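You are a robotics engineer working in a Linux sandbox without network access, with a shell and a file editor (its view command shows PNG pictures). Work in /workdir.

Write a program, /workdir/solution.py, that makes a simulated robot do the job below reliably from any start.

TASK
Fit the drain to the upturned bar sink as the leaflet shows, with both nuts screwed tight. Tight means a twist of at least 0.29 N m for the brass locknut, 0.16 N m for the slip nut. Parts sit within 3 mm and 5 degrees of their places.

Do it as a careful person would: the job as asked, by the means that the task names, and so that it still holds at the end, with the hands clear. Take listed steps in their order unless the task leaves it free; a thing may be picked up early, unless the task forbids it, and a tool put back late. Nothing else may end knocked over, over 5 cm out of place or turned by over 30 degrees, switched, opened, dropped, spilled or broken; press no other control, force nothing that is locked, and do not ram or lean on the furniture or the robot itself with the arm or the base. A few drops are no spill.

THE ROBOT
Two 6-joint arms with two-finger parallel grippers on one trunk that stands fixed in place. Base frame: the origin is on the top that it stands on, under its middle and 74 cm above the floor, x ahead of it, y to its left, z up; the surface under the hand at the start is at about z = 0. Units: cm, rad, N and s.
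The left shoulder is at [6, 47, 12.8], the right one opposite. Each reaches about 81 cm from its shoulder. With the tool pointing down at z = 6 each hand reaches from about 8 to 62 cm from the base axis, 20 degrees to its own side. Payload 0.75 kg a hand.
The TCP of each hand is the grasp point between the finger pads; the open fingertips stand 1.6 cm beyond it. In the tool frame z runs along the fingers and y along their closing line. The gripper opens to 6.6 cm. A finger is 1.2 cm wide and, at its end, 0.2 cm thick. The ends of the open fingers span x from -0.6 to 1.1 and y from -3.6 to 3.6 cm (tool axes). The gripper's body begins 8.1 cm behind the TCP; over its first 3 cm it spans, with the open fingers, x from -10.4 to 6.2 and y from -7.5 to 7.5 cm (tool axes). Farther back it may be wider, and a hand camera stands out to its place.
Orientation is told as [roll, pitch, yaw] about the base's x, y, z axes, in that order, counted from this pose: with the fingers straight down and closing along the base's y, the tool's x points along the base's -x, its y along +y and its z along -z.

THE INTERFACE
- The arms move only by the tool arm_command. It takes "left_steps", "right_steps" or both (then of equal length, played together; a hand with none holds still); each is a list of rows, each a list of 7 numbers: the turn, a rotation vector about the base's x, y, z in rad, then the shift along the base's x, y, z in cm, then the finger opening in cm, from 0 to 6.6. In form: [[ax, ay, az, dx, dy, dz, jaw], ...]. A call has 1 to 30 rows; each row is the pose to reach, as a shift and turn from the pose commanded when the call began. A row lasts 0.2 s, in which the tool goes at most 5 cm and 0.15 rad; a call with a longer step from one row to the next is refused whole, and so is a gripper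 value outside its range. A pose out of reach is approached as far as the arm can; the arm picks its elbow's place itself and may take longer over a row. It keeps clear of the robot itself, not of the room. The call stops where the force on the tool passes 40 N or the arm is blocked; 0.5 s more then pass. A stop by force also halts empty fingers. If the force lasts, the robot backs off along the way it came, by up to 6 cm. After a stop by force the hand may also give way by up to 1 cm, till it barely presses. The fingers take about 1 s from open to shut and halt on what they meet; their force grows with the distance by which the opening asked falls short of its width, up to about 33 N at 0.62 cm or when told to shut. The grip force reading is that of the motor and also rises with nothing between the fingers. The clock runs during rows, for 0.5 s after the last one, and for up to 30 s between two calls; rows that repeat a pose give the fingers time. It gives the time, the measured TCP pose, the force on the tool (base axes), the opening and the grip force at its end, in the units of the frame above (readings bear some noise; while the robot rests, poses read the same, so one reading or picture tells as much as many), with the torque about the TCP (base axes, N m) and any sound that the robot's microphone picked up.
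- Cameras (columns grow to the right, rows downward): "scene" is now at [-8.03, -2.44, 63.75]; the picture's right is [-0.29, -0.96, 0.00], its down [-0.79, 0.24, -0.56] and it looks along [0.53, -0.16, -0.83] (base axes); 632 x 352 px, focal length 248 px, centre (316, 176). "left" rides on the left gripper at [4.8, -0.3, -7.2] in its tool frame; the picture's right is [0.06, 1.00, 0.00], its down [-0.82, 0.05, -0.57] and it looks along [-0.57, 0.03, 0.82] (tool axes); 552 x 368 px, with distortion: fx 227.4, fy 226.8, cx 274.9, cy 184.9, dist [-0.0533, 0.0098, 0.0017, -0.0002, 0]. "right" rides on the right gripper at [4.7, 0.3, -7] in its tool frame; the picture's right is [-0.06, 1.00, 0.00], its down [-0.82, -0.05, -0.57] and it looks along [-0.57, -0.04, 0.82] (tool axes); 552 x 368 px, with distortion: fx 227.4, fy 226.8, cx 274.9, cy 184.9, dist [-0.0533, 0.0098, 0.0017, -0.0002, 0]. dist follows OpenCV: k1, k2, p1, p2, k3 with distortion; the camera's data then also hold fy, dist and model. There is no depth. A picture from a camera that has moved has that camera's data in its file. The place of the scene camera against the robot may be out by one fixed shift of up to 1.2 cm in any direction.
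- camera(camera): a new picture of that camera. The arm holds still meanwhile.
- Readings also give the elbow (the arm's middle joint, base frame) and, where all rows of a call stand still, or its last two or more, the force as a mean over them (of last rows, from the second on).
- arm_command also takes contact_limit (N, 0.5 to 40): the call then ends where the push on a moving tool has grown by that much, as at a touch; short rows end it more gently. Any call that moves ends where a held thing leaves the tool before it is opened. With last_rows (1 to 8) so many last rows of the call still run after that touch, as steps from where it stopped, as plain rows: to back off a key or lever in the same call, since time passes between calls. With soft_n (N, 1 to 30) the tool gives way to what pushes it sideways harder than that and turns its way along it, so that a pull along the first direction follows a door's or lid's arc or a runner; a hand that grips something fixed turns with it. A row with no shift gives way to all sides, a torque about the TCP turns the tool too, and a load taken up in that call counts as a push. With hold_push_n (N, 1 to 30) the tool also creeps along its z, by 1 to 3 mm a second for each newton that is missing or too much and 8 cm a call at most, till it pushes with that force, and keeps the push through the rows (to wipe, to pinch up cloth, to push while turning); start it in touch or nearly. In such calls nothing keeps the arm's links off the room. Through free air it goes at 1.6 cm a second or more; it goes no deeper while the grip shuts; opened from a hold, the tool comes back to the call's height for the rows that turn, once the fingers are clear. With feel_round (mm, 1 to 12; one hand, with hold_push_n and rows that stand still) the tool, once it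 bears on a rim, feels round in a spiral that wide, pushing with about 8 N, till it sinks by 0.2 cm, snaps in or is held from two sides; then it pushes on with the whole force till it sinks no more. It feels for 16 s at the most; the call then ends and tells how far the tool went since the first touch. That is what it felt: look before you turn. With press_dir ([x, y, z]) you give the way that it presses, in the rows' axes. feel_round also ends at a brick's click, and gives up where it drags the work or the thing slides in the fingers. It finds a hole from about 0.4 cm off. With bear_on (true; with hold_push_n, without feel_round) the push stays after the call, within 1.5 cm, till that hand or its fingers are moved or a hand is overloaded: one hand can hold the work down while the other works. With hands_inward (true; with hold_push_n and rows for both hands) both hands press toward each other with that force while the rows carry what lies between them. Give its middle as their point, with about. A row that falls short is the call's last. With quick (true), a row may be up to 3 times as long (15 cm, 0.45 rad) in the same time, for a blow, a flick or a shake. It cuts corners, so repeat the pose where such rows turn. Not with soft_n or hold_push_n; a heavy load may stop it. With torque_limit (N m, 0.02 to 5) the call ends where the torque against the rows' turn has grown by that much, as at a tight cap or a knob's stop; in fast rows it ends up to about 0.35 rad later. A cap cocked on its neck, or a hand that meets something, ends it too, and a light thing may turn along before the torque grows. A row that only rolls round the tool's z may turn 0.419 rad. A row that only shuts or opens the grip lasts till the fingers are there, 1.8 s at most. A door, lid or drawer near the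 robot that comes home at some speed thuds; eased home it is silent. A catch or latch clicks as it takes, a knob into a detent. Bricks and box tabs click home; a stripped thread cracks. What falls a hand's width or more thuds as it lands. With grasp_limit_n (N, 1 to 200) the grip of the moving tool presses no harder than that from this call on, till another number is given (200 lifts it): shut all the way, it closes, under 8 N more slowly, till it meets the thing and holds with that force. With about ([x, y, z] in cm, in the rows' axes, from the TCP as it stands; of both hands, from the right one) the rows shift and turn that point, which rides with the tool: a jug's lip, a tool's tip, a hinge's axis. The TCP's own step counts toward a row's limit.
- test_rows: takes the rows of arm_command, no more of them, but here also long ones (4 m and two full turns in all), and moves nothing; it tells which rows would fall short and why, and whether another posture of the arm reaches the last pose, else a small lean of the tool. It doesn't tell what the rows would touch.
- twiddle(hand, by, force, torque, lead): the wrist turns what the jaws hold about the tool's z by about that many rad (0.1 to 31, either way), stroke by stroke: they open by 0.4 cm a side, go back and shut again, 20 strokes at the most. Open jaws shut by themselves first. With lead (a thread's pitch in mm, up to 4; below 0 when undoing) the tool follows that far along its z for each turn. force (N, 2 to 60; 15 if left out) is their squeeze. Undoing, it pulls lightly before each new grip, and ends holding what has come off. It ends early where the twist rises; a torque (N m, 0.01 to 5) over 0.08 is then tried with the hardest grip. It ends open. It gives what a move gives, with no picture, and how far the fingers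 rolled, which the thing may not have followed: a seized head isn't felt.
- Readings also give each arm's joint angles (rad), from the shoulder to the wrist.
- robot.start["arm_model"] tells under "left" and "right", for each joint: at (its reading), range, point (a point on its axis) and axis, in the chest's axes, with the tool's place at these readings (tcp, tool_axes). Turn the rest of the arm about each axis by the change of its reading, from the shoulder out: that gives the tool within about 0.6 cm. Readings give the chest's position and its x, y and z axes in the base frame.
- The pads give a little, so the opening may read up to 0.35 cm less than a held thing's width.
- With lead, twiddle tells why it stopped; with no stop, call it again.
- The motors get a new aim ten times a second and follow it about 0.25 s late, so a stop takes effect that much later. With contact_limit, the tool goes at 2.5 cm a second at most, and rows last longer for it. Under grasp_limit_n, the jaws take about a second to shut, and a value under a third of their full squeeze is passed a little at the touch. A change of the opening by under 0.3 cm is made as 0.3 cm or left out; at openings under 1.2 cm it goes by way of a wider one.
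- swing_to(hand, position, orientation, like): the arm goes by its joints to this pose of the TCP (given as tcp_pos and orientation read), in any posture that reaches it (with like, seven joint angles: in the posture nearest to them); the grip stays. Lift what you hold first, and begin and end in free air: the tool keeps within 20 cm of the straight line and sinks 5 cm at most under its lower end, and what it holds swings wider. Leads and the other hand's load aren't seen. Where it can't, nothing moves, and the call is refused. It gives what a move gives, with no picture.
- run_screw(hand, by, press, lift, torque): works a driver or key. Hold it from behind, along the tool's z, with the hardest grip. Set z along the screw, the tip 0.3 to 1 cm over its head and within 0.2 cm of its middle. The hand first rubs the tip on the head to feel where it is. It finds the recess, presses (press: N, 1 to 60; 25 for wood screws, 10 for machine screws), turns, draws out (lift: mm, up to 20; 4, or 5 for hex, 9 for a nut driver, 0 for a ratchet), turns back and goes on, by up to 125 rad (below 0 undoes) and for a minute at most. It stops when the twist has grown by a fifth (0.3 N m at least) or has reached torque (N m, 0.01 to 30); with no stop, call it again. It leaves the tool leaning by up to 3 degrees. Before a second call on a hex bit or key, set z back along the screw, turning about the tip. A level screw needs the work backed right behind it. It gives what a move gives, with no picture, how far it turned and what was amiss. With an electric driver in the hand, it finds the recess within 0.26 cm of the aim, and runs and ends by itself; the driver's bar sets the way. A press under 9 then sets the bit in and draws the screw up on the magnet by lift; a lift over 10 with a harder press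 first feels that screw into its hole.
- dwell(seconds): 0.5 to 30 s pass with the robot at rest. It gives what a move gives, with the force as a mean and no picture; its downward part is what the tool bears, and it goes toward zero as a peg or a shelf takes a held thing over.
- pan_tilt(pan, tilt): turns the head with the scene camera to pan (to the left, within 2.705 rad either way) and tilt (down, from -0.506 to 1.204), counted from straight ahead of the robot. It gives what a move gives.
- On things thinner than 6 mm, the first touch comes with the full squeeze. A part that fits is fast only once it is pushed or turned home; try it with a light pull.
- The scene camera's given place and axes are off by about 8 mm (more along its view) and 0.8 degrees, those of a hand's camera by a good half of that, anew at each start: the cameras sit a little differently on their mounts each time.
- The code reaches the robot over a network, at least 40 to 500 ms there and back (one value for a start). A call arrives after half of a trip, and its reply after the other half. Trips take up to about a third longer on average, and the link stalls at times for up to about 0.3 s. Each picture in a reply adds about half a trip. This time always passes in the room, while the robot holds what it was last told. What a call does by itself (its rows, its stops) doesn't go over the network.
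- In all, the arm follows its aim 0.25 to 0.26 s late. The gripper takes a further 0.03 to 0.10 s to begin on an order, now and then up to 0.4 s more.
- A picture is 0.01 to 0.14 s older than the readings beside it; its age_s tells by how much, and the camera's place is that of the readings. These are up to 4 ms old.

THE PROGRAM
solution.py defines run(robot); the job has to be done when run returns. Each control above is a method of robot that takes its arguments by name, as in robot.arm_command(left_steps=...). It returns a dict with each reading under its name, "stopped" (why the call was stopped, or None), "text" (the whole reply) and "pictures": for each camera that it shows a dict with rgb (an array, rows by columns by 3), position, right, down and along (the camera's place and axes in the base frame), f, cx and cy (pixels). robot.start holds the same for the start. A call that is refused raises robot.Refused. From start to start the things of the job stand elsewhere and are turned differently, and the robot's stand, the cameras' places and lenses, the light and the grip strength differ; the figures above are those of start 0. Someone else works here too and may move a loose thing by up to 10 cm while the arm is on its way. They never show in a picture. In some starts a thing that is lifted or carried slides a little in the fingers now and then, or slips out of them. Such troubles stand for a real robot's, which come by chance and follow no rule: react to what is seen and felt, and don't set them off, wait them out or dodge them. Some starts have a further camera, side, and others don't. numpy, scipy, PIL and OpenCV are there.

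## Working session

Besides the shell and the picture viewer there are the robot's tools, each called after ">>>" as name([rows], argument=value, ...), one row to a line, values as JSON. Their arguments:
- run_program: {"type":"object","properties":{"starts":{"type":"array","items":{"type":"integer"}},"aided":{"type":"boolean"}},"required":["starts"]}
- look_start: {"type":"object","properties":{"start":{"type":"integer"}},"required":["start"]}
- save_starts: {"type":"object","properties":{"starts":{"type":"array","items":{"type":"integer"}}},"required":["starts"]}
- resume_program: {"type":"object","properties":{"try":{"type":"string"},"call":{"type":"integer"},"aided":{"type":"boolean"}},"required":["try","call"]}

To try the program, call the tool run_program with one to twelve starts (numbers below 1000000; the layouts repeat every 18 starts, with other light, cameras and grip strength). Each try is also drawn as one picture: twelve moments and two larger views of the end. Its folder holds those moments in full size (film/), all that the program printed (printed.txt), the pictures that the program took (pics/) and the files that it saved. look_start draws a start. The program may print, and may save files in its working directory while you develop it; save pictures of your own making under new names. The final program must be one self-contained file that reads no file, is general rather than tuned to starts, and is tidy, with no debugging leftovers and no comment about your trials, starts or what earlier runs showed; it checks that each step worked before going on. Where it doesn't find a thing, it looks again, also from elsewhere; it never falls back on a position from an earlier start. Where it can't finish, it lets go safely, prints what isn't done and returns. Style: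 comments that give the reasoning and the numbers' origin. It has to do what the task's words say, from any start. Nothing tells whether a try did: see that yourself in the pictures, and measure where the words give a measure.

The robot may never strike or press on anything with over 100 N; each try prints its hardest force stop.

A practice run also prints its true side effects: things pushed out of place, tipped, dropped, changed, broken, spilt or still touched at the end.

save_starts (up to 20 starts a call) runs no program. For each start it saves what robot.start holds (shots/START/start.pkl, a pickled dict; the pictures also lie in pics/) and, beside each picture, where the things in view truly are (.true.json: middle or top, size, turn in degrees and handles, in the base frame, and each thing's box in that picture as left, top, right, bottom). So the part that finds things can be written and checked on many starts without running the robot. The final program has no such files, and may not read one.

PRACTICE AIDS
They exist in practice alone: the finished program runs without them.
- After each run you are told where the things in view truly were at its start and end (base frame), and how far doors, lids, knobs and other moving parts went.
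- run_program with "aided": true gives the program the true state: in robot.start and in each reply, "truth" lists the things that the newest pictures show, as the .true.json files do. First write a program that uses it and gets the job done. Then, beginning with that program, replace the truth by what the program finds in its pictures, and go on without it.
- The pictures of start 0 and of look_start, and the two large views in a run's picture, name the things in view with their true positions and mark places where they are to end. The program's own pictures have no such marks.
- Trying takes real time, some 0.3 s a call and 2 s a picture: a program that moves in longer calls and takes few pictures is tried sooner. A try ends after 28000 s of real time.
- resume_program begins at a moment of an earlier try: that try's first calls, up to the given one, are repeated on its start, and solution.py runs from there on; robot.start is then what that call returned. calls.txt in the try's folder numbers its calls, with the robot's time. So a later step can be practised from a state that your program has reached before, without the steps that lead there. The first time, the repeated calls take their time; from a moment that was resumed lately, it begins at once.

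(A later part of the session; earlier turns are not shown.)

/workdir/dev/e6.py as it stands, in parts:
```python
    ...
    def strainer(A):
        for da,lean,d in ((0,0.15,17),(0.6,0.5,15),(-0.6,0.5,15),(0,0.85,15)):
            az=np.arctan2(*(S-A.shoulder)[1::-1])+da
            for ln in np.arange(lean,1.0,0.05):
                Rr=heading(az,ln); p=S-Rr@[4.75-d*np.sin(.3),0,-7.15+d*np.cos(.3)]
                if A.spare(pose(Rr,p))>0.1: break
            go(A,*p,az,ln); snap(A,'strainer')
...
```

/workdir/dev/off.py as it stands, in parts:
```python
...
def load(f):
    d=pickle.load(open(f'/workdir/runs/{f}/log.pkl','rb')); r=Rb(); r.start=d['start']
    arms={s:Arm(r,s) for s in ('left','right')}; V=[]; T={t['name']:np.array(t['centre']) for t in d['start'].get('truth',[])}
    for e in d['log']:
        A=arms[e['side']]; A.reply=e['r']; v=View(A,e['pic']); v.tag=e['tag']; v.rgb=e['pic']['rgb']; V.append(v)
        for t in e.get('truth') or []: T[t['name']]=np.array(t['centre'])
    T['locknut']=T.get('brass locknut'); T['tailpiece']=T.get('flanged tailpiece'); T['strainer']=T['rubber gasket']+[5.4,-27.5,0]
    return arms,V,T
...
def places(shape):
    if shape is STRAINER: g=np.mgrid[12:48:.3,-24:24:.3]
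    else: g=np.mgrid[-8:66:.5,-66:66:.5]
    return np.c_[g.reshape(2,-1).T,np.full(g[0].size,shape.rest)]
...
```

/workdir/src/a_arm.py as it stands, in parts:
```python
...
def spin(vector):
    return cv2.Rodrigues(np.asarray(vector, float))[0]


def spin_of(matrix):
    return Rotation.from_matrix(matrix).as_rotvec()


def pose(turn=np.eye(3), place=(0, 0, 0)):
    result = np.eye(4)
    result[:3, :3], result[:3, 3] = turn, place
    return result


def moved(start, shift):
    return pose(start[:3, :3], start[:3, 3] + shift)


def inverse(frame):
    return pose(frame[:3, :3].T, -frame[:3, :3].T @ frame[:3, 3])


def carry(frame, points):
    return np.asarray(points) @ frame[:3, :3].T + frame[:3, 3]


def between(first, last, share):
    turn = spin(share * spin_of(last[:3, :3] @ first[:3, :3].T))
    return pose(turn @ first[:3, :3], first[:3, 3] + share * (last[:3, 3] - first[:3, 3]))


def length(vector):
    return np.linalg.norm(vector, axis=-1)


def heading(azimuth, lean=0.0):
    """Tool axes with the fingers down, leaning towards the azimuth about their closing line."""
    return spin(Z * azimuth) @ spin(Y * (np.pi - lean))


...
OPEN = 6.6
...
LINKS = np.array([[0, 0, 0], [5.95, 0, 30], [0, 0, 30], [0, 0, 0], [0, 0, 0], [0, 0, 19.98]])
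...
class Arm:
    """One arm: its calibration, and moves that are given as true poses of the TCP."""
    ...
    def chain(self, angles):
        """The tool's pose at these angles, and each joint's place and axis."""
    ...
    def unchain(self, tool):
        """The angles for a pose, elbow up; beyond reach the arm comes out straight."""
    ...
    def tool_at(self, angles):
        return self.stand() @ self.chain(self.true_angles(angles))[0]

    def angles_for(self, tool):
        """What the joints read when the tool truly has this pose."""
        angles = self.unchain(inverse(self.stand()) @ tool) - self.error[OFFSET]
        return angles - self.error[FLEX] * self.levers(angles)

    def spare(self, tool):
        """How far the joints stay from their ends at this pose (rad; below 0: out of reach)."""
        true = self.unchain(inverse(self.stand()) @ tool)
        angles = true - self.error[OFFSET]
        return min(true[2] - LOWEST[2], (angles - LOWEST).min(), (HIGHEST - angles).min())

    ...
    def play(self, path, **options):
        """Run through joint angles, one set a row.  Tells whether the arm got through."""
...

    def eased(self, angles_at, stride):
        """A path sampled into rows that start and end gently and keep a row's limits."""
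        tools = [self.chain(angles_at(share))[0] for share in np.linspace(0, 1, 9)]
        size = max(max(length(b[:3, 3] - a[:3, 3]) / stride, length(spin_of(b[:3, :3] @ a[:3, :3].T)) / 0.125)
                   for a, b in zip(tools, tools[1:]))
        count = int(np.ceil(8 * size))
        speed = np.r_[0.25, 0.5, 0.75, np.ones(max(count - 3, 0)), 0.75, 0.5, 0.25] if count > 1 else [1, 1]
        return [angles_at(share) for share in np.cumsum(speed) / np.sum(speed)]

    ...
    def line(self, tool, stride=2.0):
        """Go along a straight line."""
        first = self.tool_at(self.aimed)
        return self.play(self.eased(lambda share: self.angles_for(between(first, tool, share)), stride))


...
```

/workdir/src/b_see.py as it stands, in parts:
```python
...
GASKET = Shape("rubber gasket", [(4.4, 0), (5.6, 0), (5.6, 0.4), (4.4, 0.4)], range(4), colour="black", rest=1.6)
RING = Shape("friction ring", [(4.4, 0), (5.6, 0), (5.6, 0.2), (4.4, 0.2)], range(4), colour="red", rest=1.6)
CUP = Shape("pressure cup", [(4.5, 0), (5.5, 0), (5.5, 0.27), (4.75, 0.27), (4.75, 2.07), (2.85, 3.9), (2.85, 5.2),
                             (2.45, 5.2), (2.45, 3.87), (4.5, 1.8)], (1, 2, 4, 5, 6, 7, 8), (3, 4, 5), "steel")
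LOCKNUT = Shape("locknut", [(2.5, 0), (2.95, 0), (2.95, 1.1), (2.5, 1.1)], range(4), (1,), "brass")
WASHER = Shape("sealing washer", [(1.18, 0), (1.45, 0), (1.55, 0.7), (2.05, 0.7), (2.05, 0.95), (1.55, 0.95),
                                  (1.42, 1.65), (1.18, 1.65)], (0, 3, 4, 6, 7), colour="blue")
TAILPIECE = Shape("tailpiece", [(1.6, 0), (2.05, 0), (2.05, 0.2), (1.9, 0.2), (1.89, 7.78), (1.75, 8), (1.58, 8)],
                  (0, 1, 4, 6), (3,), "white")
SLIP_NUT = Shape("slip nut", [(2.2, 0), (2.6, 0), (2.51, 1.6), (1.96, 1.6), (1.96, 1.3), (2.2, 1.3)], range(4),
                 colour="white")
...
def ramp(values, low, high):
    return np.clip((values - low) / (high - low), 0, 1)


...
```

>>> run_program(starts=[2], aided=true)

```text
start 2: the program crashed; ended at 46 s after 26 calls; force stops 0; side effects: none; picture: runs/009_start2/film.png
truly, at the start (base frame, cm): rubber gasket middle [17.0, 27.5, 1.8], turned -90.0 degrees; friction ring middle [32.0, 27.5, 1.7], turned -90.0 degrees; pressure cup middle [19.7, -35.9, 2.6], turned 156.0 degrees; sealing washer middle [30.6, -17.2, 0.8], turned -106.0 degrees; flanged tailpiece middle [43.8, -7.3, 4.0], turned 40.0 degrees; brass locknut middle [17.1, -22.8, 0.6], turned 73.0 degrees; slip nut middle [23.7, 40.3, 0.8], turned -77.0 degrees; drain leaflet middle [50.8, 22.9, 13.3], turned -91.0 degrees
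truly, at the end (base frame, cm): rubber gasket middle [17.0, 27.5, 1.8], turned -90.0 degrees; friction ring middle [32.0, 27.5, 1.7], turned -90.0 degrees; pressure cup middle [19.7, -35.9, 2.6], turned 156.0 degrees; sealing washer middle [30.6, -17.2, 0.8], turned -106.0 degrees; flanged tailpiece middle [43.8, -7.3, 4.0], turned 40.0 degrees; brass locknut middle [17.1, -22.8, 0.6], turned 73.0 degrees; slip nut middle [23.7, 40.3, 0.8], turned -77.0 degrees; drain leaflet middle [50.8, 22.9, 13.3], turned -91.0 degrees
.  5. -2.] lag [  1. -18.  14.  -1.  -9.   1.] 20.1
dwell    rad  -1.3 tan   0.1 z  -0.8 dq [ 0.  0.  2.  0.  5. -2.] lag [  1. -17.  13.  -1.  -9.   1.] 22.1
dwell    rad  -1.4 tan   0.2 z  -0.6 dq [ 0. -0.  2.  0.  5. -2.] lag [  0. -17.  13.  -1.  -9.   1.] 24.0
nudge    rad  -1.0 tan   0.2 z  -0.5 dq [ 0. -1.  3.  0.  2. -2.] lag [ 0. -8.  6. -0. -6.  1.] 25.4
nudge    rad  -0.4 tan  -0.3 z   0.3 dq [ 1. -1. -0. -4.  2. -1.] lag [-1. -4. -6.  4. -3. -0.] 26.8
up       rad  -3.1 tan   0.9 z   1.5 dq [  1. -16.  19.   2.  -8.  -2.] lag [ -1.  16. -19.  -2.   8.   2.] 28.9
nudge    rad   0.5 tan   0.5 z  -1.7 dq [ 0.  4. -1.  2.  0. -2.] lag [ -4.  12. -14.  -1.   4.   1.] 30.3
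nudge    rad   0.4 tan   0.7 z  -0.1 dq [ 1.  3. -5.  2.  3. -1.] lag [ -2. -13.  -3.  -1.  -1.  -0.] 31.6
nudge    rad   0.5 tan   0.2 z   0.4 dq [ 0. -0. -1.  0. -2. -2.] lag [ -1. -13.   7.   2.   0.   0.] 33.0
nudge    rad   0.7 tan   0.1 z  -0.1 dq [ 0. -1.  3.  0. -6. -2.] lag [-0. -5. -0.  1.  5.  0.] 34.4
down3    rad   1.3 tan   0.6 z  -0.8 dq [ 0.  8. -9.  2.  5. -1.] lag [ -0. -17.  15.  -1.  -7.  -1.] 37.0
nudge    rad  -0.9 tan   0.4 z  -0.1 dq [-0. -0.  1.  2.  4. -1.] lag [  0. -17.  14.  -1.  -8.  -0.] 38.3
nudge    rad  -0.8 tan   0.3 z  -1.0 dq [-0. -2.  6.  2. -2. -1.] lag [ 0. -7.  2. -0. -2.  0.] 39.6
dwell    rad  -1.0 tan   0.3 z  -0.9 dq [-0. -3.  7.  2. -2. -1.] lag [ 0. -6.  1. -0. -2.  0.] 42.6
--- 56 -50 30 0.9072278079655907
swing    rad   0.4 tan   2.8 z  -7.7 dq [ 7.  8. 11. -2. -2.  2.] lag [ -7.  -8. -11.   2.   2.  -2.] 44.9
Traceback (most recent call last):
  File "solution.py", line 241, in run
    g=A.angles_for(T); A.play([g+SHAKE*(-1)**k*(1-k/13) for k in range(14)]); err('shake',T)
                       ~~~~~~^^^^^^^^^^^^^^^^^^^^^^^^^^^^^^^^^^^^^^^^^^^^^^^
  File "solution.py", line 178, in play
    self.reply = self.robot.arm_command(**{self.side + "_steps": self.rows(part)}, **options)
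                 ~~~~~~~~~~~~~~~~~~~~~~^^^^^^^^^^^^^^^^^^^^^^^^^^^^^^^^^^^^^^^^^^^^^^^^^^^^^^
Refused: row 2 steps farther than a row can; nothing moved
```

```bash
cd /workdir && head -30 runs/009_start2/printed.txt
```

```text
--- 52 -47 26 0.509708751876691
swing    rad  -3.5 tan   3.2 z   1.7 dq [  7. -10.   8.  -1.   5.   7.] lag [-7. 10. -8.  1. -5. -7.] 5.1
shake    rad   0.7 tan   1.5 z  -2.7 dq [ 4.  7. -1. -2.  2.  4.] lag [-4. -7.  1.  2. -2. -4.] 8.8
nudge    rad  -0.3 tan   1.1 z  -2.4 dq [ 3.  8. -4. -2. 10.  3.] lag [ -8. -17.   4.   1.  -9.  -7.] 10.1
nudge    rad  -0.4 tan  -1.1 z   2.7 dq [-2. -8.  3. -1. -5. -4.] lag [ -6. -10.   3.  -1.   1.  -3.] 11.4
down     rad   0.0 tan  -1.4 z  -1.2 dq [-2.  1.  3. -2. -2. -4.] lag [ 6. -5.  3.  0. -0.  8.] 12.8
down     rad   0.5 tan  -0.2 z   1.5 dq [  0.   5. -12.  -2.   9.  -2.] lag [  6. -14.  18.   0. -11.  10.] 14.1
down     rad  -1.1 tan   0.0 z  -2.0 dq [ 1.  1.  5. -2.  2. -1.] lag [  2. -15.  10.   0.  -6.   5.] 15.4
down     rad  -0.8 tan  -0.1 z   0.5 dq [-0.  2. -5.  0.  9. -2.] lag [  2. -17.  15.  -2. -13.   3.] 16.8
down     rad  -0.9 tan   0.0 z  -0.9 dq [-0.  2.  0.  0.  5. -2.] lag [  1. -19.  15.  -1.  -9.   1.] 18.2
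dwell    rad  -1.1 tan   0.0 z  -0.9 dq [-0.  1.  1.  0.  5. -2.] lag [  1. -18.  14.  -1.  -9.   1.] 20.1
dwell    rad  -1.3 tan   0.1 z  -0.8 dq [ 0.  0.  2.  0.  5. -2.] lag [  1. -17.  13.  -1.  -9.   1.] 22.1
dwell    rad  -1.4 tan   0.2 z  -0.6 dq [ 0. -0.  2.  0.  5. -2.] lag [  0. -17.  13.  -1.  -9.   1.] 24.0
nudge    rad  -1.0 tan   0.2 z  -0.5 dq [ 0. -1.  3.  0.  2. -2.] lag [ 0. -8.  6. -0. -6.  1.] 25.4
nudge    rad  -0.4 tan  -0.3 z   0.3 dq [ 1. -1. -0. -4.  2. -1.] lag [-1. -4. -6.  4. -3. -0.] 26.8
up       rad  -3.1 tan   0.9 z   1.5 dq [  1. -16.  19.   2.  -8.  -2.] lag [ -1.  16. -19.  -2.   8.   2.] 28.9
nudge    rad   0.5 tan   0.5 z  -1.7 dq [ 0.  4. -1.  2.  0. -2.] lag [ -4.  12. -14.  -1.   4.   1.] 30.3
nudge    rad   0.4 tan   0.7 z  -0.1 dq [ 1.  3. -5.  2.  3. -1.] lag [ -2. -13.  -3.  -1.  -1.  -0.] 31.6
nudge    rad   0.5 tan   0.2 z   0.4 dq [ 0. -0. -1.  0. -2. -2.] lag [ -1. -13.   7.   2.   0.   0.] 33.0
nudge    rad   0.7 tan   0.1 z  -0.1 dq [ 0. -1.  3.  0. -6. -2.] lag [-0. -5. -0.  1.  5.  0.] 34.4
down3    rad   1.3 tan   0.6 z  -0.8 dq [ 0.  8. -9.  2.  5. -1.] lag [ -0. -17.  15.  -1.  -7.  -1.] 37.0
nudge    rad  -0.9 tan   0.4 z  -0.1 dq [-0. -0.  1.  2.  4. -1.] lag [  0. -17.  14.  -1.  -8.  -0.] 38.3
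nudge    rad  -0.8 tan   0.3 z  -1.0 dq [-0. -2.  6.  2. -2. -1.] lag [ 0. -7.  2. -0. -2.  0.] 39.6
dwell    rad  -1.0 tan   0.3 z  -0.9 dq [-0. -3.  7.  2. -2. -1.] lag [ 0. -6.  1. -0. -2.  0.] 42.6
--- 56 -50 30 0.9072278079655907
swing    rad   0.4 tan   2.8 z  -7.7 dq [ 7.  8. 11. -2. -2.  2.] lag [ -7.  -8. -11.   2.   2.  -2.] 44.9
Traceback (most recent call last):
```

```bash
cd /workdir && python3 - <<'E'
p='src/a_arm.py'; s=open(p).read()
a=s.index('    def eased(self'); b=s.index('    def nudge(self')
s=s[:a]+'''    def line(self, first, last):
        """Joint angles along a straight line, finely spaced; the wrist rolls the way round that its range allows."""
        change = self.angles_for(last) - self.angles_for(first)
        yaw = change[0] - change[5]
        unrolled = pose(spin(-Z * yaw) @ last[:3, :3], last[:3, 3])
        tools = [between(first, unrolled, share) for share in np.linspace(0, 1, 25)]
        return [self.angles_for(pose(spin(Z * yaw * k / 24) @ tool[:3, :3], tool[:3, 3])) for k, tool in enumerate(tools)]

    def go(self, *stops, stride=3.5):
        """Go through poses in free air, in rows that start and end gently and keep a row's limits."""
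        stops = (self.tool_at(self.aimed),) + stops
        path = []
        for first, last in zip(stops, stops[1:]):
            fine = np.array(self.line(first, last))
            tools = [self.chain(angles)[0] for angles in fine]
            rows = np.cumsum([0] + [max(length(b[:3, 3] - a[:3, 3]) / stride, 1e-4,
                                        length(spin_of(b[:3, :3] @ a[:3, :3].T)) / 0.125) for a, b in zip(tools, tools[1:])])
            speed = np.r_[0.35, 0.7, np.ones(max(int(rows[-1]) - 1, 0)), 0.7, 0.35] if rows[-1] > 0.5 else [1]
            if rows[-1] > 0.01:
                marks = rows[-1] * np.cumsum(speed) / np.sum(speed)
                path += list(np.transpose([np.interp(marks, rows, joint) for joint in fine.T]))
        return self.play(path)

'''+s[b:]
open(p,'w').write(s)
p='src/b_see.py'; s=open(p).read()
s=s.replace('''"wood": ramp(light, 0.15, 0.4) * ramp(yellow, -0.12, -0.04)}''','''"table": ramp(light, 0.35, 0.15) * ramp(np.hypot(red, yellow), 0.18, 0.1)}''')
open(p,'w').write(s)
E
cat > src/d_room.py <<'E'


# ---------------------------------------------------------------------- room

def block(place, top, rounding, half=(0, 0), yaw=0.0):
    """An upright obstacle: a box with round corners, or with no straight sides a drum."""
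    return np.r_[place[:2], top, rounding, half, yaw]


def distance(points, blocks):
    """From each point to the nearest block; below 0 inside one."""
    x, y, top, rounding, long, wide, yaw = np.transpose(blocks)
    dx, dy = points[:, :1] - x, points[:, 1:2] - y
    along = np.abs(dx * np.cos(yaw) + dy * np.sin(yaw)) - long
    across = np.abs(dy * np.cos(yaw) - dx * np.sin(yaw)) - wide

    def beyond(first, second):
        return np.hypot(np.maximum(first, 0), np.maximum(second, 0)) + np.minimum(np.maximum(first, second), 0)
    return beyond(beyond(along, across) - rounding, points[:, 2:] - top).min(1)


def sink_blocks(place, yaw):
    """The rim, the cleats that hold it, and the bowl."""
    return [block(place, 1.2, 1, (12.3, 14), yaw), block(place, 2.5, 0, (5, 17.3), yaw),
            block(place, 11.5, 2, (8.3, 10), yaw)]


def rack_blocks(place, yaw):
    """The bar on which a ring lies, and its two feet."""
    foot = spin(Z * yaw) @ X * 4.5
    return [block(place, 1.6, 0, (6.7, 1.7), yaw)] + [block(place + side * foot, 1.6, 0, (0.8, 3), yaw) for side in (-1, 1)]


# The arms' feet and turrets, and the foot and pole of the head.
OWN_BLOCKS = [block((6, side * 47), top, radius) for side in (-1, 1) for top, radius in ((1.6, 10.5), (17, 7.2))] \
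    + [block((0, 0), 3, 4.8), block((-1, 0), 70, 3)]
# The gripper's body with its camera, as a box with its empty corners cut off.
BODY = np.array([(x, side * y, z) for z in (-8.1, -11.1) for side in (-1, 1)
                 for x, y in ((-10.4, 0), (-10.4, 3.5), (-7, 5.5), (-4, 7.5), (0, 7.5), (4, 7.5), (6.2, 3.5), (6.2, 0))]
                + [(x, y, -6.6) for x in (3, 6.8) for y in (-2.3, 2.3)] + [(x, 0, -8.1) for x in (-7, -3.5, 0)])
TIP_DEPTH = 1.61


def hand_points(opening):
    """Points on the hand's outside, in tool axes.  The fingers thicken from their tips up."""
    return np.array([(x, side * min(opening / 2 + y, 7.5), TIP_DEPTH - up) for up in (0, 1, 2.5, 4.5, 7) for side in (-1, 1)
                     for x in (-0.6 - 0.28 * up, 1.1 + 0.15 * up) for y in (0, 0.3 + 0.43 * up)] + list(BODY))


def elbow_room(arm, tool, hand, blocks):
    """How near the hand and the forearm (4 cm round their middle line) come to any block."""
    joints = arm.chain(arm.unchain(tool))[1]
    spine = np.vstack([carry(tool, [-13 * Z, -17 * Z]), np.linspace(joints[4], joints[2], 7)])
    return min(distance(carry(tool, hand), blocks).min(), distance(spine, blocks).min() - 4)


def ease(arm, tool):
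    """Like Arm.spare, but also keeps the wrist from lying straight or over the shoulder, where joints whirl."""
    wrist = carry(tool, -LINKS[5]) - arm.shoulder
    return min(arm.spare(tool), arm.unchain(tool)[4] - 0.1, length(wrist[:2]) / 10 - 0.7)


def raised(arm, tool, height):
    """The pose lifted to a height, and drawn in or out as far as the arm needs for that."""
    lifted = moved(tool, Z * max(height - tool[2, 3], 0))
    wrist = (carry(lifted, -LINKS[5]) - arm.shoulder) * [1, 1, 0]
    way = wrist / length(wrist) * np.sign(30 - length(wrist))
    choices = [moved(lifted, way * step) for step in range(22)]
    return next((each for each in choices if ease(arm, each) > 0.28), lifted if lifted[2, 3] > tool[2, 3] else tool)


# -------------------------------------------------------------------- grasps

class Task:
    """How a part is held, and where it goes.

    pinch is the point between the pads in the part's axes, and sunk how far the
    fingertips pass it, though never below floor.  entry and seat are the heights
    of the part's underside over the strainer's top: where it starts to slide on,
    and where it ends.  loose is that height where the fingers let go.
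    """

    def __init__(self, shape, pinch, sunk, floor, width, force, entry, seat, loose):
        self.shape, self.pinch, self.sunk, self.floor = shape, np.array(pinch, float), sunk, floor
        self.width, self.force, self.entry, self.seat, self.loose = width, force, entry, seat, loose
        self.by_wall = self.pinch[1] > 0
        self.opening = 3.0 if self.by_wall else OPEN

    def held(self, lean, side, rest):
        """The part's pose in tool axes, for a hand that leans so."""
        turn = heading(0, lean)
        tool = pose(turn, self.pinch * [1, side, 1] - turn @ [PINCH_X, 0, TIP_DEPTH - self.sunk])
        lowest = carry(tool, [(-0.6, 0, TIP_DEPTH), (1, 0, TIP_DEPTH)])[:, 2].min()
        # A hand that would come too low goes back along its fingers.
        short = max(max(self.floor, 0.03 - rest) - lowest, 0)
        return inverse(moved(tool, -turn[:, 2] * short / np.cos(lean)))


PINCH_X = 0.25
TASKS = (Task(GASKET, (0, 5, 0.2), 0.55, -1, 1.2, 12, 0, -8.46, -3.4),
         Task(RING, (0, 5, 0.1), 0.55, -1, 1.2, 12, 0, -8.06, -3.4),
         Task(CUP, (0, 0, 4.7), 0.6, 4.05, 5.7, 20, 0, -7.86, -7.7),
         Task(LOCKNUT, (0, 0, 0.55), 0.6, 0, 5.95, 20, 0, -2.66, -1.8),
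         Task(WASHER, (0, 0, 0.82), 0.35, 0.2, 4.1, 8, 0, -0.7, -0.45),
         Task(TAILPIECE, (0, 0, 4), 1.2, 0, 3.8, 15, 0.95, 0.25, 0.3),
         Task(SLIP_NUT, (0, 0, 0.9), 0.6, 0.1, 5.3, 15, 8.25, -0.85, 0.1))
YAWS = np.arange(-np.pi, np.pi, np.pi / 18)


def tool_for(held, place, yaw):
    """The tool's pose that has a held part upright at a place."""
    return pose(spin(Z * yaw), place) @ inverse(held)


def reach_cost(spare):
    """Near its ends an arm steers badly."""
    return np.inf if spare < 0.17 else 10 * max(0.55 - spare, 0)**2


def best_yaw(arm, held, places):
    """The cost and the yaw with which an arm best brings a held part to all these places."""
    outward = np.arctan2(*(places[0] - arm.shoulder)[1::-1])
    return min((reach_cost(min(ease(arm, tool_for(held, place, outward + yaw)) for place in places)) + 0.1 * yaw**2,
                outward + yaw) for yaw in YAWS[::2])


def backed(tool, height):
    """The pose drawn back along the fingers till their tips are at a height."""
    return moved(tool, tool[:3, 2] * (height - carry(tool, TIP_DEPTH * Z)[2]) / tool[2, 2])


def plan_grasps(arms, task, place, strainer, blocks):
    """Ways to take a part that also let it be put on, the best first: (cost, arm, held, yaw).

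    The sink lies at the edge of both arms' reach, so the hand mostly has to lean
    there; since the part must stay upright, it is picked with that same lean.
    """
    hand, plans = hand_points(task.opening), []
    ends = [strainer + Z * (task.entry + HOVER), strainer + Z * task.loose]
    # Beyond the sink stands the leaflet, leaning back: the hand reaches past a part there as little as it can.
    limit = max(place[0] + 3, strainer[0] + 12)
    for arm in arms:
        # Over the sink, the forearm would pass too near what is already fitted.
        crossing = 3.0 * ((place[1] - strainer[1]) * arm.shoulder[1] < 0)
        for lean in np.arange(-0.3, 0.81, 0.1) if length((place - arm.shoulder)[:2]) < 75 else ():
            for side in (-1, 1) if task.by_wall else (1,):
                held = task.held(lean, side, place[2])
                base = crossing + 3 * lean**2 + best_yaw(arm, held, ends)[0]
                for yaw in YAWS if base < np.inf else ():
                    tool = tool_for(held, place, yaw)
                    cost = base + reach_cost(ease(arm, tool))
                    if cost < np.inf:
                        points = carry(tool, hand)
                        cost += 0.08 * max((points[:, 0] - 0.3 * points[:, 2]).max() - limit, 0)**2
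                        plans.append((cost + 0.03 * arm.unchain(tool)[5]**2, arm, held, yaw))
    ranked = []
    for cost, arm, held, yaw in sorted(plans, key=lambda plan: plan[0]):
        if len(ranked) > 5 and cost > sorted(plan[0] for plan in ranked)[3]:
            break
        grasp = tool_for(held, place, yaw)
        look = backed(grasp, place[2] + task.shape.top + STAND_OFF)
        high = raised(arm, look, strainer[2] + 8)
        tools = [grasp, look, between(look, high, 0.3), between(look, high, 0.6), high]
        room = np.array([elbow_room(arm, tool, hand, blocks) for tool in tools])
        # The hand is steered to a millimetre at the part, but only to a centimetre on its way.
        if room[0] > 0.3 and room[1:].min() > 1 and min(ease(arm, tool) for tool in tools) > 0.15:
            ranked.append((cost + 4 * (np.maximum(1 - room / [3, 4, 4, 4, 4], 0)**2).sum(), arm, held, yaw))
    return sorted(ranked, key=lambda plan: plan[0])


HOVER, STAND_OFF = 2.0, 3.5
E
cat > dev/t12.py <<'E'
import pickle,sys,time,glob,json
for f in sorted(glob.glob('/workdir/src/[a-d]_*.py')): exec(compile(open(f).read(),f,'exec'))
np.set_printoptions(precision=2,suppress=True,linewidth=200)
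class Rb: pass
r=Rb(); r.start=pickle.load(open('/workdir/shots/0/start.pkl','rb'))
arms=[Arm(r,s) for s in ('left','right')]
N={'rubber gasket':GASKET,'friction ring':RING,'pressure cup':CUP,'brass locknut':LOCKNUT,'sealing washer':WASHER,'flanged tailpiece':TAILPIECE,'slip nut':SLIP_NUT}
for s in map(int,sys.argv[1:]):
    T={}
    for f in glob.glob(f'/workdir/shots/{s}/pics/*.true.json'):
        for t in json.load(open(f))['things']:
            if t['name'] in N: T[N[t['name']]]=np.r_[t['centre'][:2],N[t['name']].rest]
    S=T[GASKET]+[5.4,-27.5,18.36]
    fix=OWN_BLOCKS+sink_blocks(S,0)+rack_blocks(T[GASKET],0)+rack_blocks(T[RING],0)+[block(S,20,4.3)]
    print('layout',s,S)
    for task in TASKS:
        if task.shape not in T: continue
        P=T.pop(task.shape); blocks=fix+[block(p,p[2]+sh.top,sh.radius) for sh,p in T.items()]
        t0=time.time(); pl=plan_grasps(arms,task,P,S,blocks)
        if not pl: print('  ',task.shape.name,P,'NONE'); continue
        c,arm,held,yaw=pl[0]; G=tool_for(held,P,yaw)
        lean=np.arcsin(inverse(held)[0,2]); c2,y2=best_yaw(arm,held,[S+Z*(task.entry+HOVER),S+Z*task.loose])
        print('   %-15s'%task.shape.name,P[:2],arm.side,'cost %.2f lean %.1f yaw %.2f'%(c,lean,yaw),'q',arm.unchain(G),'room %.1f'%elbow_room(arm,G,hand_points(task.opening),blocks),'top spare %.2f'%ease(arm,tool_for(held,S+Z*(task.entry+HOVER),y2)),'%.1fs'%(time.time()-t0))
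E
python3 dev/t12.py $(seq 0 17)
```

```text
layout 0 [32.4  -5.   19.96]
   rubber gasket   [27.  22.5] left cost 1.77 lean 0.3 yaw -0.17 q [-0.86 -0.09  2.45  0.35  0.58 -0.96] room 1.3 top spare 0.50 2.6s
   friction ring   [42.  22.5] left cost 2.00 lean 0.3 yaw -0.00 q [-0.58  0.22  2.03  0.27  0.65 -0.77] room 1.1 top spare 0.51 1.1s
   pressure cup    [ 43.6 -35.3] right cost 0.17 lean 0.2 yaw 1.05 q [ 0.23  0.18  1.95  0.19  0.88 -0.93] room 5.0 top spare 0.51 0.2s
   locknut         [ 30.1 -33.8] right cost 0.05 lean 0.1 yaw 0.52 q [ 0.5  -0.04  2.41  0.    0.68 -0.03] room 6.3 top spare 0.51 0.2s
   sealing washer  [ 17.9 -35.7] right cost 0.59 lean -0.2 yaw 0.70 q [ 0.75 -0.19  2.57  0.01  0.96  0.04] room 4.4 top spare 0.50 0.3s
   tailpiece       [ 38.9 -48.8] right cost 0.13 lean 0.2 yaw -0.00 q [-0.06 -0.01  2.25  0.02  0.69 -0.08] room 15.4 top spare 0.52 0.2s
   slip nut        [34.8 33.9] left cost 1.28 lean 0.6 yaw -1.22 q [-0.08  0.04  2.47 -1.04  0.64  2.  ] room 6.3 top spare 0.46 0.1s
layout 1 [22.4   0.   19.96]
   rubber gasket   [17.  27.5] left cost 1.53 lean 0.1 yaw -0.00 q [-1.21 -0.06  2.38  0.13  0.79 -1.3 ] room 1.2 top spare 0.55 2.1s
   friction ring   [32.  27.5] left cost 1.80 lean 0.0 yaw -3.14 q [-0.76  0.2   2.03 -0.    0.92  2.38] room 1.2 top spare 0.45 1.5s
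   pressure cup    [ 40.9 -19.6] right cost 0.16 lean 0.2 yaw 1.05 q [ 0.63  0.29  1.78  0.1   0.89 -0.48] room 4.8 top spare 0.50 0.2s
   locknut         [ 23.3 -27.5] right cost 0.05 lean 0.1 yaw 0.87 q [ 0.84 -0.09  2.46  0.    0.67 -0.03] room 5.5 top spare 0.50 0.2s
   sealing washer  [ 11.9 -22. ] right cost 0.18 lean 0.2 yaw 0.35 q [ 1.48 -0.1   2.47 -0.28  0.7   1.34] room 2.9 top spare 0.65 0.4s
   tailpiece       [ 45.2 -35.7] right cost 0.21 lean 0.2 yaw 1.05 q [ 0.21  0.24  1.91  0.19  0.87 -0.95] room 18.9 top spare 0.52 0.2s
   slip nut        [24.4 45.3] left cost 0.49 lean 0.3 yaw 1.75 q [-0.37 -0.17  2.58  0.32  0.92 -2.34] room 3.6 top spare 0.48 0.2s
layout 2 [22.4   0.   19.96]
   rubber gasket   [17.  27.5] left cost 1.53 lean 0.1 yaw -0.00 q [-1.21 -0.06  2.38  0.13  0.79 -1.3 ] room 1.2 top spare 0.55 2.5s
   friction ring   [32.  27.5] left cost 1.80 lean 0.0 yaw -3.14 q [-0.76  0.2   2.03 -0.    0.92  2.38] room 1.2 top spare 0.45 1.5s
   pressure cup    [ 19.7 -35.9] right cost 0.31 lean 0.2 yaw 2.79 q [ 0.51 -0.34  2.54  0.17  1.08 -2.37] room 3.0 top spare 0.50 0.2s
   locknut         [ 17.1 -22.8] right cost 0.24 lean 0.2 yaw 0.70 q [ 1.21 -0.11  2.5  -0.18  0.59  0.66] room 2.6 top spare 0.67 0.6s
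   sealing washer  [ 30.6 -17.2] right cost 7.30 lean 0.8 yaw 1.92 q [ 0.48  0.32  2.16  1.1   0.92 -2.26] room 0.4 top spare 0.65 1.5s
   tailpiece       [43.8 -7.3] right cost 0.21 lean 0.2 yaw 1.40 q [ 0.77  0.66  1.21  0.13  1.11 -0.68] room 3.0 top spare 0.52 0.4s
   slip nut        [23.7 40.3] left cost 0.49 lean 0.3 yaw 1.40 q [-0.65 -0.17  2.58  0.34  0.9  -2.28] room 4.0 top spare 0.48 0.2s
layout 3 [32.4  10.   19.96]
   rubber gasket   [27.  37.5] left cost 1.39 lean 0.0 yaw -0.00 q [-0.21 -0.2   2.53  0.    0.82 -0.21] room 1.3 top spare 0.50 2.1s
   friction ring   [42.  37.5] left cost 1.95 lean 0.2 yaw -0.00 q [-0.14  0.12  2.16  0.04  0.67 -0.17] room 1.1 top spare 0.76 1.8s
   pressure cup    [ 47.4 -21. ] right cost 1.54 lean 0.7 yaw 1.22 q [ 0.35  0.32  1.9   0.94  0.66 -1.57] room 6.5 top spare 0.58 0.2s
   locknut         [ 18.7 -24.9] right cost 1.23 lean 0.6 yaw -0.00 q [ 1.54 -0.03  2.57 -0.89  0.81  2.23] room 3.5 top spare 0.57 0.3s
   sealing washer  [ 17.7 -14.8] right cost 1.20 lean 0.6 yaw 2.09 q [ 0.89  0.11  2.35  0.97  0.69 -1.98] room 3.8 top spare 0.56 0.3s
   tailpiece       [ 34.1 -16.8] right cost 1.57 lean 0.7 yaw 1.57 q [ 0.55  0.2   2.16  1.07  0.68 -1.85] room 8.2 top spare 0.55 0.3s
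   slip nut        [26.7 54.3] left cost 0.37 lean 0.2 yaw 1.40 q [ 0.17 -0.2   2.59  0.29  0.71 -1.44] room 5.3 top spare 0.42 0.2s
layout 4 [27.4   5.   19.96]
   rubber gasket   [22.  32.5] left cost 1.45 lean 0.0 yaw -0.00 q [-0.88 -0.09  2.4   0.    0.82 -0.88] room 1.3 top spare 0.50 3.8s
   friction ring   [37.  32.5] left cost 1.80 lean 0.0 yaw -3.14 q [-0.57  0.22  1.99 -0.    0.93  2.58] room 1.2 top spare 0.51 2.7s
   pressure cup    [ 45.  -19.8] right cost 0.54 lean 0.4 yaw 0.35 q [ 0.66  0.29  1.83 -0.2   0.65  0.45] room 4.1 top spare 0.48 0.2s
   locknut         [  4.1 -10. ] right cost 0.90 lean 0.5 yaw 2.44 q [ 1.38  0.16  2.23  0.78  0.64 -1.67] room 2.6 top spare 0.85 1.0s
   sealing washer  [ 21.5 -28.5] right cost 0.39 lean 0.3 yaw -0.00 q [ 1.1  -0.18  2.58 -0.45  0.65  1.45] room 5.1 top spare 0.48 0.3s
   tailpiece       [ 32.5 -28.6] right cost 0.59 lean 0.4 yaw -0.17 q [ 0.81 -0.03  2.33 -0.54  0.68  1.38] room 11.0 top spare 0.48 0.3s
   slip nut        [27.3 49.8] left cost 0.39 lean 0.3 yaw -1.22 q [ 0.41 -0.16  2.57 -0.43  0.8   1.94] room 5.7 top spare 0.55 0.3s
layout 5 [27.4  -5.   19.96]
   rubber gasket   [22.  22.5] left cost 1.63 lean 0.2 yaw -0.17 q [-0.97 -0.15  2.49  0.23  0.67 -0.96] room 1.2 top spare 0.51 3.1s
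   friction ring   [37.  22.5] left cost 1.96 lean 0.3 yaw -0.00 q [-0.66  0.12  2.19  0.32  0.62 -0.9 ] room 1.1 top spare 0.65 2.5s
   pressure cup    [ 47.  -42.2] right cost 0.16 lean 0.2 yaw 0.87 q [ 0.05  0.23  1.87  0.19  0.91 -0.93] room 6.0 top spare 0.57 0.3s
   locknut         [  3.8 -16.9] right cost 0.03 lean 0.1 yaw 1.57 q [ 1.65  0.03  2.31 -0.01  0.7   0.09] room 4.3 top spare 0.57 0.6s
   sealing washer  [ 29.1 -43.8] right cost 0.03 lean 0.1 yaw 0.17 q [ 0.13 -0.18  2.55  0.01  0.68 -0.04] room 8.5 top spare 0.56 0.3s
   tailpiece       [ 47.  -30.5] right cost 0.19 lean 0.2 yaw 1.05 q [ 0.33  0.33  1.77  0.17  0.9  -0.82] room 9.0 top spare 0.58 0.4s
   slip nut        [26.6 38.7] left cost 1.15 lean 0.5 yaw -1.75 q [ 0.06 -0.07  2.55 -0.64  0.9   2.27] room 6.1 top spare 0.39 0.3s
layout 6 [27.4   0.   19.96]
   rubber gasket   [22.  27.5] left cost 1.53 lean 0.1 yaw -0.00 q [-0.8  -0.25  2.57  0.11  0.75 -0.87] room 1.2 top spare 0.50 4.0s
   friction ring   [37.  27.5] left cost 1.91 lean 0.0 yaw -3.14 q [-0.67  0.3   1.87 -0.    0.97  2.47] room 1.2 top spare 0.43 1.9s
   pressure cup    [ 50.2 -13.3] right cost 0.27 lean 0.3 yaw 0.70 q [ 0.65  0.57  1.33  0.02  0.94 -0.06] room 3.2 top spare 0.63 0.3s
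   locknut         [  8.4 -31.2] right cost 0.69 lean -0.2 yaw 1.40 q [ 1.41 -0.19  2.59  0.    0.94  0.02] room 4.1 top spare 0.44 0.6s
   sealing washer  [ 17.3 -23.2] right cost 0.15 lean 0.2 yaw 0.52 q [ 1.23 -0.12  2.49 -0.22  0.62  0.87] room 3.8 top spare 0.60 0.6s
   tailpiece       [ 41.2 -39.1] right cost 0.30 lean 0.3 yaw -0.00 q [ 0.26  0.04  2.21 -0.14  0.6   0.36] room 15.8 top spare 0.64 0.3s
   slip nut        [32.4 40.9] left cost 0.57 lean 0.4 yaw 0.70 q [-0.5  -0.08  2.51  0.64  0.66 -1.7 ] room 4.7 top spare 0.59 0.3s
layout 7 [27.4  10.   19.96]
   rubber gasket   [22.  37.5] left cost 1.38 lean 0.0 yaw -0.00 q [-0.73 -0.2   2.52  0.    0.82 -0.73] room 1.3 top spare 0.52 3.6s
   friction ring   [37.  37.5] left cost 1.96 lean 0.2 yaw -0.00 q [-0.16 -0.01  2.34  0.06  0.62 -0.21] room 1.1 top spare 0.79 2.7s
   pressure cup    [ 30.4 -20.8] right cost 1.17 lean 0.6 yaw 1.57 q [ 0.53  0.01  2.3   0.87  0.69 -1.69] room 10.1 top spare 0.52 0.5s
   locknut         [  9.7 -25. ] right cost 0.92 lean 0.5 yaw 2.79 q [ 0.95 -0.06  2.53  0.63  0.91 -2.29] room 5.1 top spare 0.52 0.5s
   sealing washer  [47.2  2.7] right cost 2.64 lean 0.5 yaw 1.57 q [ 0.77  0.95  0.82  0.41  1.05 -0.95] room 2.0 top spare 0.51 0.7s
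   tailpiece       [ 16.9 -12.4] right cost 1.19 lean 0.6 yaw 0.52 q [ 1.53  0.07  2.3  -0.92  0.65  1.73] room 4.3 top spare 0.50 0.5s
   slip nut        [35.9 58.5] left cost 0.28 lean 0.2 yaw 1.05 q [ 0.28  0.05  2.29  0.22  0.67 -0.93] room 11.4 top spare 0.47 0.3s
layout 8 [27.4   0.   19.96]
   rubber gasket   [22.  27.5] left cost 1.53 lean 0.1 yaw -0.00 q [-0.8  -0.25  2.57  0.11  0.75 -0.87] room 1.2 top spare 0.50 4.0s
   friction ring   [37.  27.5] left cost 1.91 lean 0.0 yaw -3.14 q [-0.67  0.3   1.87 -0.    0.97  2.47] room 1.2 top spare 0.43 2.6s
   pressure cup    [ 39.1 -33.2] right cost 0.27 lean 0.3 yaw 0.17 q [ 0.44 -0.    2.21 -0.13  0.65  0.36] room 6.4 top spare 0.63 0.3s
   locknut         [  8.  -32.8] right cost 0.72 lean -0.3 yaw 1.40 q [ 1.42 -0.16  2.58  0.01  1.02  0.02] room 3.2 top spare 0.53 0.9s
   sealing washer  [  2.2 -15.9] right cost 0.14 lean 0.2 yaw 1.22 q [ 1.76  0.02  2.33 -0.17  0.63  0.67] room 4.2 top spare 0.60 0.6s
   tailpiece       [ 40.1 -19.4] right cost 0.33 lean 0.3 yaw 1.22 q [ 0.6   0.28  1.87  0.25  0.76 -0.78] room 2.8 top spare 0.64 0.6s
   slip nut        [33.3 48.8] left cost 0.57 lean 0.4 yaw -0.87 q [ 0.34 -0.07  2.5  -0.63  0.67  1.71] room 9.2 top spare 0.59 0.3s
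layout 9 [27.4   0.   19.96]
   rubber gasket   [22.  27.5] left cost 1.53 lean 0.1 yaw -0.00 q [-0.8  -0.25  2.57  0.11  0.75 -0.87] room 1.2 top spare 0.50 3.9s
   friction ring   [37.  27.5] left cost 1.91 lean 0.0 yaw -3.14 q [-0.67  0.3   1.87 -0.    0.97  2.47] room 1.2 top spare 0.43 2.0s
   pressure cup    [51.6 -9.4] right cost 0.28 lean 0.3 yaw 0.70 q [ 0.69  0.7   1.1   0.    1.04 -0.01] room 4.3 top spare 0.63 0.4s
   sealing washer  [ 32.9 -25.2] right cost 0.13 lean 0.2 yaw 0.87 q [ 0.66  0.09  2.22  0.07  0.63 -0.27] room 4.1 top spare 0.60 0.3s
   tailpiece       [ 23.9 -39. ] right cost 0.33 lean 0.2 yaw -0.87 q [ 0.61 -0.34  2.59 -0.26  0.88  1.65] room 4.2 top spare 0.45 0.3s
   slip nut        [21.5 41.5] left cost 1.20 lean 0.4 yaw -2.44 q [-0.02 -0.12  2.56 -0.3   1.03  2.63] room 2.1 top spare 0.59 0.4s
layout 10 [32.4   0.   19.96]
   rubber gasket   [27.  27.5] left cost 1.57 lean 0.2 yaw -0.17 q [-0.66 -0.16  2.5   0.16  0.63 -0.6 ] room 1.2 top spare 0.60 3.3s
   friction ring   [42.  27.5] left cost 1.96 lean 0.3 yaw -0.00 q [-0.45  0.16  2.12  0.23  0.6  -0.62] room 1.1 top spare 0.72 2.5s
   pressure cup    [ 50.9 -22.2] right cost 0.35 lean 0.3 yaw 0.70 q [ 0.48  0.44  1.56  0.09  0.85 -0.27] room 6.4 top spare 0.46 0.2s
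   locknut         [ 31.4 -31.8] right cost 0.18 lean 0.2 yaw 1.22 q [ 0.45 -0.01  2.38  0.23  0.64 -0.96] room 6.0 top spare 0.50 0.3s
   tailpiece       [ 41.9 -45.5] right cost 0.37 lean 0.3 yaw 0.87 q [-0.09  0.09  2.14  0.36  0.76 -1.21] room 16.7 top spare 0.47 0.3s
   slip nut        [39.4 40.6] left cost 0.84 lean 0.5 yaw -1.05 q [ 0.08  0.1   2.33 -0.8   0.65  1.75] room 7.4 top spare 0.62 0.2s
layout 11 [32.4  -5.   19.96]
   rubber gasket   [27.  22.5] left cost 1.77 lean 0.3 yaw -0.17 q [-0.86 -0.09  2.45  0.35  0.58 -0.96] room 1.3 top spare 0.50 3.0s
   friction ring   [42.  22.5] left cost 2.00 lean 0.3 yaw -0.00 q [-0.58  0.22  2.03  0.27  0.65 -0.77] room 1.1 top spare 0.51 1.2s
   pressure cup    [ 50.3 -29.3] right cost 0.16 lean 0.2 yaw 1.05 q [ 0.33  0.41  1.59  0.16  0.99 -0.8 ] room 7.9 top spare 0.51 0.2s
   locknut         [ 30.9 -29.4] right cost 0.21 lean 0.1 yaw 2.44 q [ 0.56  0.1   2.22  0.13  0.86 -1.97] room 2.7 top spare 0.51 0.3s
   tailpiece       [ 22.5 -26.1] right cost 0.13 lean 0.2 yaw 0.87 q [ 0.91 -0.2   2.47 -0.01  0.67  0.04] room 3.0 top spare 0.52 0.3s
   slip nut        [43.7 41.2] left cost 1.27 lean 0.6 yaw 0.70 q [-0.43  0.2   2.22  0.95  0.68 -1.88] room 7.4 top spare 0.46 0.1s
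layout 12 [27.4  -5.   19.96]
   rubber gasket   [22.  22.5] left cost 1.63 lean 0.2 yaw -0.17 q [-0.97 -0.15  2.49  0.23  0.67 -0.96] room 1.2 top spare 0.51 2.6s
   friction ring   [37.  22.5] left cost 1.96 lean 0.3 yaw -0.00 q [-0.66  0.12  2.19  0.32  0.62 -0.9 ] room 1.1 top spare 0.65 1.5s
   pressure cup    [ 48.6 -11.5] right cost 0.15 lean 0.2 yaw 1.40 q [ 0.65  0.67  1.14  0.15  1.19 -0.8 ] room 3.0 top spare 0.57 0.3s
   locknut         [ 34.1 -26.9] right cost 0.35 lean 0.3 yaw 1.57 q [ 0.46  0.13  2.21  0.42  0.71 -1.41] room 2.8 top spare 0.87 0.4s
   sealing washer  [ 29.2 -36.2] right cost 0.03 lean 0.1 yaw 0.35 q [ 0.44 -0.11  2.47 -0.01  0.68  0.1 ] room 7.7 top spare 0.56 0.2s
   tailpiece       [ 37.6 -51. ] right cost 0.21 lean 0.2 yaw -1.05 q [-0.02  0.01  2.23 -0.24  0.81  1.18] room 15.1 top spare 0.58 0.2s
   slip nut        [33.5 41.7] left cost 1.10 lean 0.5 yaw -1.05 q [ 0.14 -0.06  2.53 -0.83  0.64  1.87] room 8.8 top spare 0.39 0.1s
layout 13 [22.4   5.   19.96]
   rubber gasket   [17.  32.5] left cost 1.42 lean 0.0 yaw -0.00 q [-1.05 -0.17  2.5   0.    0.82 -1.05] room 1.3 top spare 0.51 1.9s
   friction ring   [32.  32.5] left cost 1.69 lean 0.0 yaw -3.14 q [-0.65  0.11  2.15 -0.    0.88  2.49] room 1.2 top spare 0.51 1.5s
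   pressure cup    [ 30.2 -32.4] right cost 0.52 lean 0.4 yaw -0.00 q [ 0.73 -0.24  2.5  -0.46  0.63  1.07] room 9.5 top spare 0.64 0.2s
   locknut         [  6.5 -31.3] right cost 0.87 lean -0.3 yaw 1.57 q [ 1.55 -0.12  2.54 -0.01  1.02 -0.02] room 4.6 top spare 0.56 0.3s
   sealing washer  [ 18.2 -23. ] right cost 0.33 lean 0.3 yaw 1.92 q [ 0.91 -0.1   2.5   0.44  0.63 -1.35] room 8.0 top spare 0.65 0.3s
   tailpiece       [ 36.1 -14.4] right cost 0.52 lean 0.4 yaw 1.40 q [ 0.72  0.27  1.92  0.4   0.68 -0.96] room 3.3 top spare 0.64 0.3s
   slip nut        [19.9 50.4] left cost 0.92 lean -0.3 yaw 0.17 q [ 0.22 -0.17  2.58  0.02  1.02  0.03] room 3.0 top spare 0.49 0.6s
layout 14 [27.4   0.   19.96]
   rubber gasket   [22.  27.5] left cost 1.53 lean 0.1 yaw -0.00 q [-0.8  -0.25  2.57  0.11  0.75 -0.87] room 1.2 top spare 0.50 3.2s
   friction ring   [37.  27.5] left cost 1.91 lean 0.0 yaw -3.14 q [-0.67  0.3   1.87 -0.    0.97  2.47] room 1.2 top spare 0.43 1.5s
   pressure cup    [ 45.9 -23.2] right cost 0.27 lean 0.3 yaw 0.70 q [ 0.51  0.3   1.79  0.08  0.76 -0.23] room 7.2 top spare 0.63 0.3s
   locknut         [ 23.7 -24.7] right cost 0.15 lean 0.2 yaw 1.57 q [ 0.8  -0.04  2.42  0.24  0.63 -0.95] room 4.1 top spare 0.62 0.5s
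   sealing washer  [  1.6 -23.5] right cost 0.15 lean 0.2 yaw 2.44 q [ 1.64 -0.19  2.57  0.24  0.64 -1.  ] room 7.3 top spare 0.60 0.5s
   tailpiece       [ 32.  -42.4] right cost 0.23 lean 0.2 yaw 0.17 q [ 0.18 -0.21  2.48 -0.    0.67  0.  ] room 11.1 top spare 0.45 0.2s
   slip nut        [26.2 46.9] left cost 0.64 lean 0.4 yaw -1.57 q [ 0.37 -0.12  2.56 -0.48  0.91  2.28] room 5.0 top spare 0.59 0.2s
layout 15 [32.4   5.   19.96]
   rubber gasket   [27.  32.5] left cost 1.49 lean 0.1 yaw -0.00 q [-0.46 -0.21  2.54  0.07  0.72 -0.51] room 1.2 top spare 0.56 2.7s
   friction ring   [42.  32.5] left cost 1.95 lean 0.2 yaw -0.00 q [-0.29  0.15  2.11  0.09  0.69 -0.35] room 1.1 top spare 0.68 1.9s
   pressure cup    [ 50.7 -20.1] right cost 0.78 lean 0.5 yaw 0.17 q [ 0.63  0.39  1.7  -0.36  0.63  0.7 ] room 7.1 top spare 0.52 0.2s
   locknut         [ 33.5 -33.1] right cost 0.56 lean 0.4 yaw 1.40 q [ 0.22  0.03  2.38  0.62  0.67 -1.65] room 8.8 top spare 0.53 0.2s
   sealing washer  [ 54.1 -31.9] right cost 0.51 lean 0.4 yaw 0.70 q [ 0.23  0.44  1.72  0.3   0.63 -0.68] room 17.2 top spare 0.52 0.2s
   tailpiece       [ 29.8 -17.6] right cost 0.83 lean 0.5 yaw 1.57 q [ 0.7   0.09  2.21  0.69  0.62 -1.4 ] room 4.1 top spare 0.52 0.4s
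   slip nut        [32.3 50.1] left cost 0.38 lean 0.3 yaw -0.70 q [ 0.31 -0.11  2.51 -0.44  0.62  1.36] room 8.9 top spare 0.48 0.2s
layout 16 [32.4   0.   19.96]
   rubber gasket   [27.  27.5] left cost 1.57 lean 0.2 yaw -0.17 q [-0.66 -0.16  2.5   0.16  0.63 -0.6 ] room 1.2 top spare 0.60 2.8s
   friction ring   [42.  27.5] left cost 1.96 lean 0.3 yaw -0.00 q [-0.45  0.16  2.12  0.23  0.6  -0.62] room 1.1 top spare 0.72 1.9s
   pressure cup    [54.  -4.3] right cost 1.31 lean 0.5 yaw 1.40 q [ 0.62  0.89  0.81  0.39  1.11 -0.89] room 2.6 top spare 0.86 0.5s
   locknut         [ 11.7 -23.8] right cost 0.19 lean 0.2 yaw 2.09 q [ 1.2  -0.17  2.56  0.26  0.64 -1.1 ] room 7.1 top spare 0.50 0.4s
   sealing washer  [ 48.  -26.3] right cost 0.31 lean 0.3 yaw -0.00 q [ 0.52  0.39  1.79 -0.23  0.71  0.68] room 5.0 top spare 0.70 0.2s
   tailpiece       [ 57.3 -20. ] right cost 0.35 lean 0.3 yaw 0.87 q [ 0.44  0.7   1.16  0.15  1.02 -0.49] room 8.8 top spare 0.47 0.2s
   slip nut        [27.6 49.6] left cost 0.91 lean 0.5 yaw -1.22 q [ 0.58 -0.09  2.57 -0.64  0.89  2.27] room 5.6 top spare 0.62 0.2s
layout 17 [27.4  -5.   19.96]
   rubber gasket   [22.  22.5] left cost 1.63 lean 0.2 yaw -0.17 q [-0.97 -0.15  2.49  0.23  0.67 -0.96] room 1.2 top spare 0.51 3.3s
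   friction ring   [37.  22.5] left cost 1.96 lean 0.3 yaw -0.00 q [-0.66  0.12  2.19  0.32  0.62 -0.9 ] room 1.1 top spare 0.65 1.9s
   pressure cup    [ 37.4 -30.6] right cost 0.14 lean 0.2 yaw 1.05 q [ 0.42  0.05  2.12  0.16  0.81 -0.73] room 6.4 top spare 0.57 0.3s
   locknut         [ 22.4 -44.3] right cost 0.49 lean -0.2 yaw 0.17 q [ 0.17 -0.17  2.57 -0.    0.94 -0.01] room 4.7 top spare 0.47 0.5s
   sealing washer  [  8.6 -34.1] right cost 1.06 lean -0.3 yaw 1.40 q [ 1.38 -0.21  2.62 -0.01  1.03 -0.01] room 2.1 top spare 0.48 1.4s
   tailpiece       [ 41.4 -50.3] right cost 0.21 lean 0.2 yaw -1.05 q [-0.    0.12  2.09 -0.23  0.85  1.19] room 17.4 top spare 0.58 0.3s
   slip nut        [30.6 34.1] left cost 1.10 lean 0.5 yaw 0.35 q [-0.82 -0.07  2.55  0.84  0.63 -1.85] room 3.8 top spare 0.39 0.2s
```

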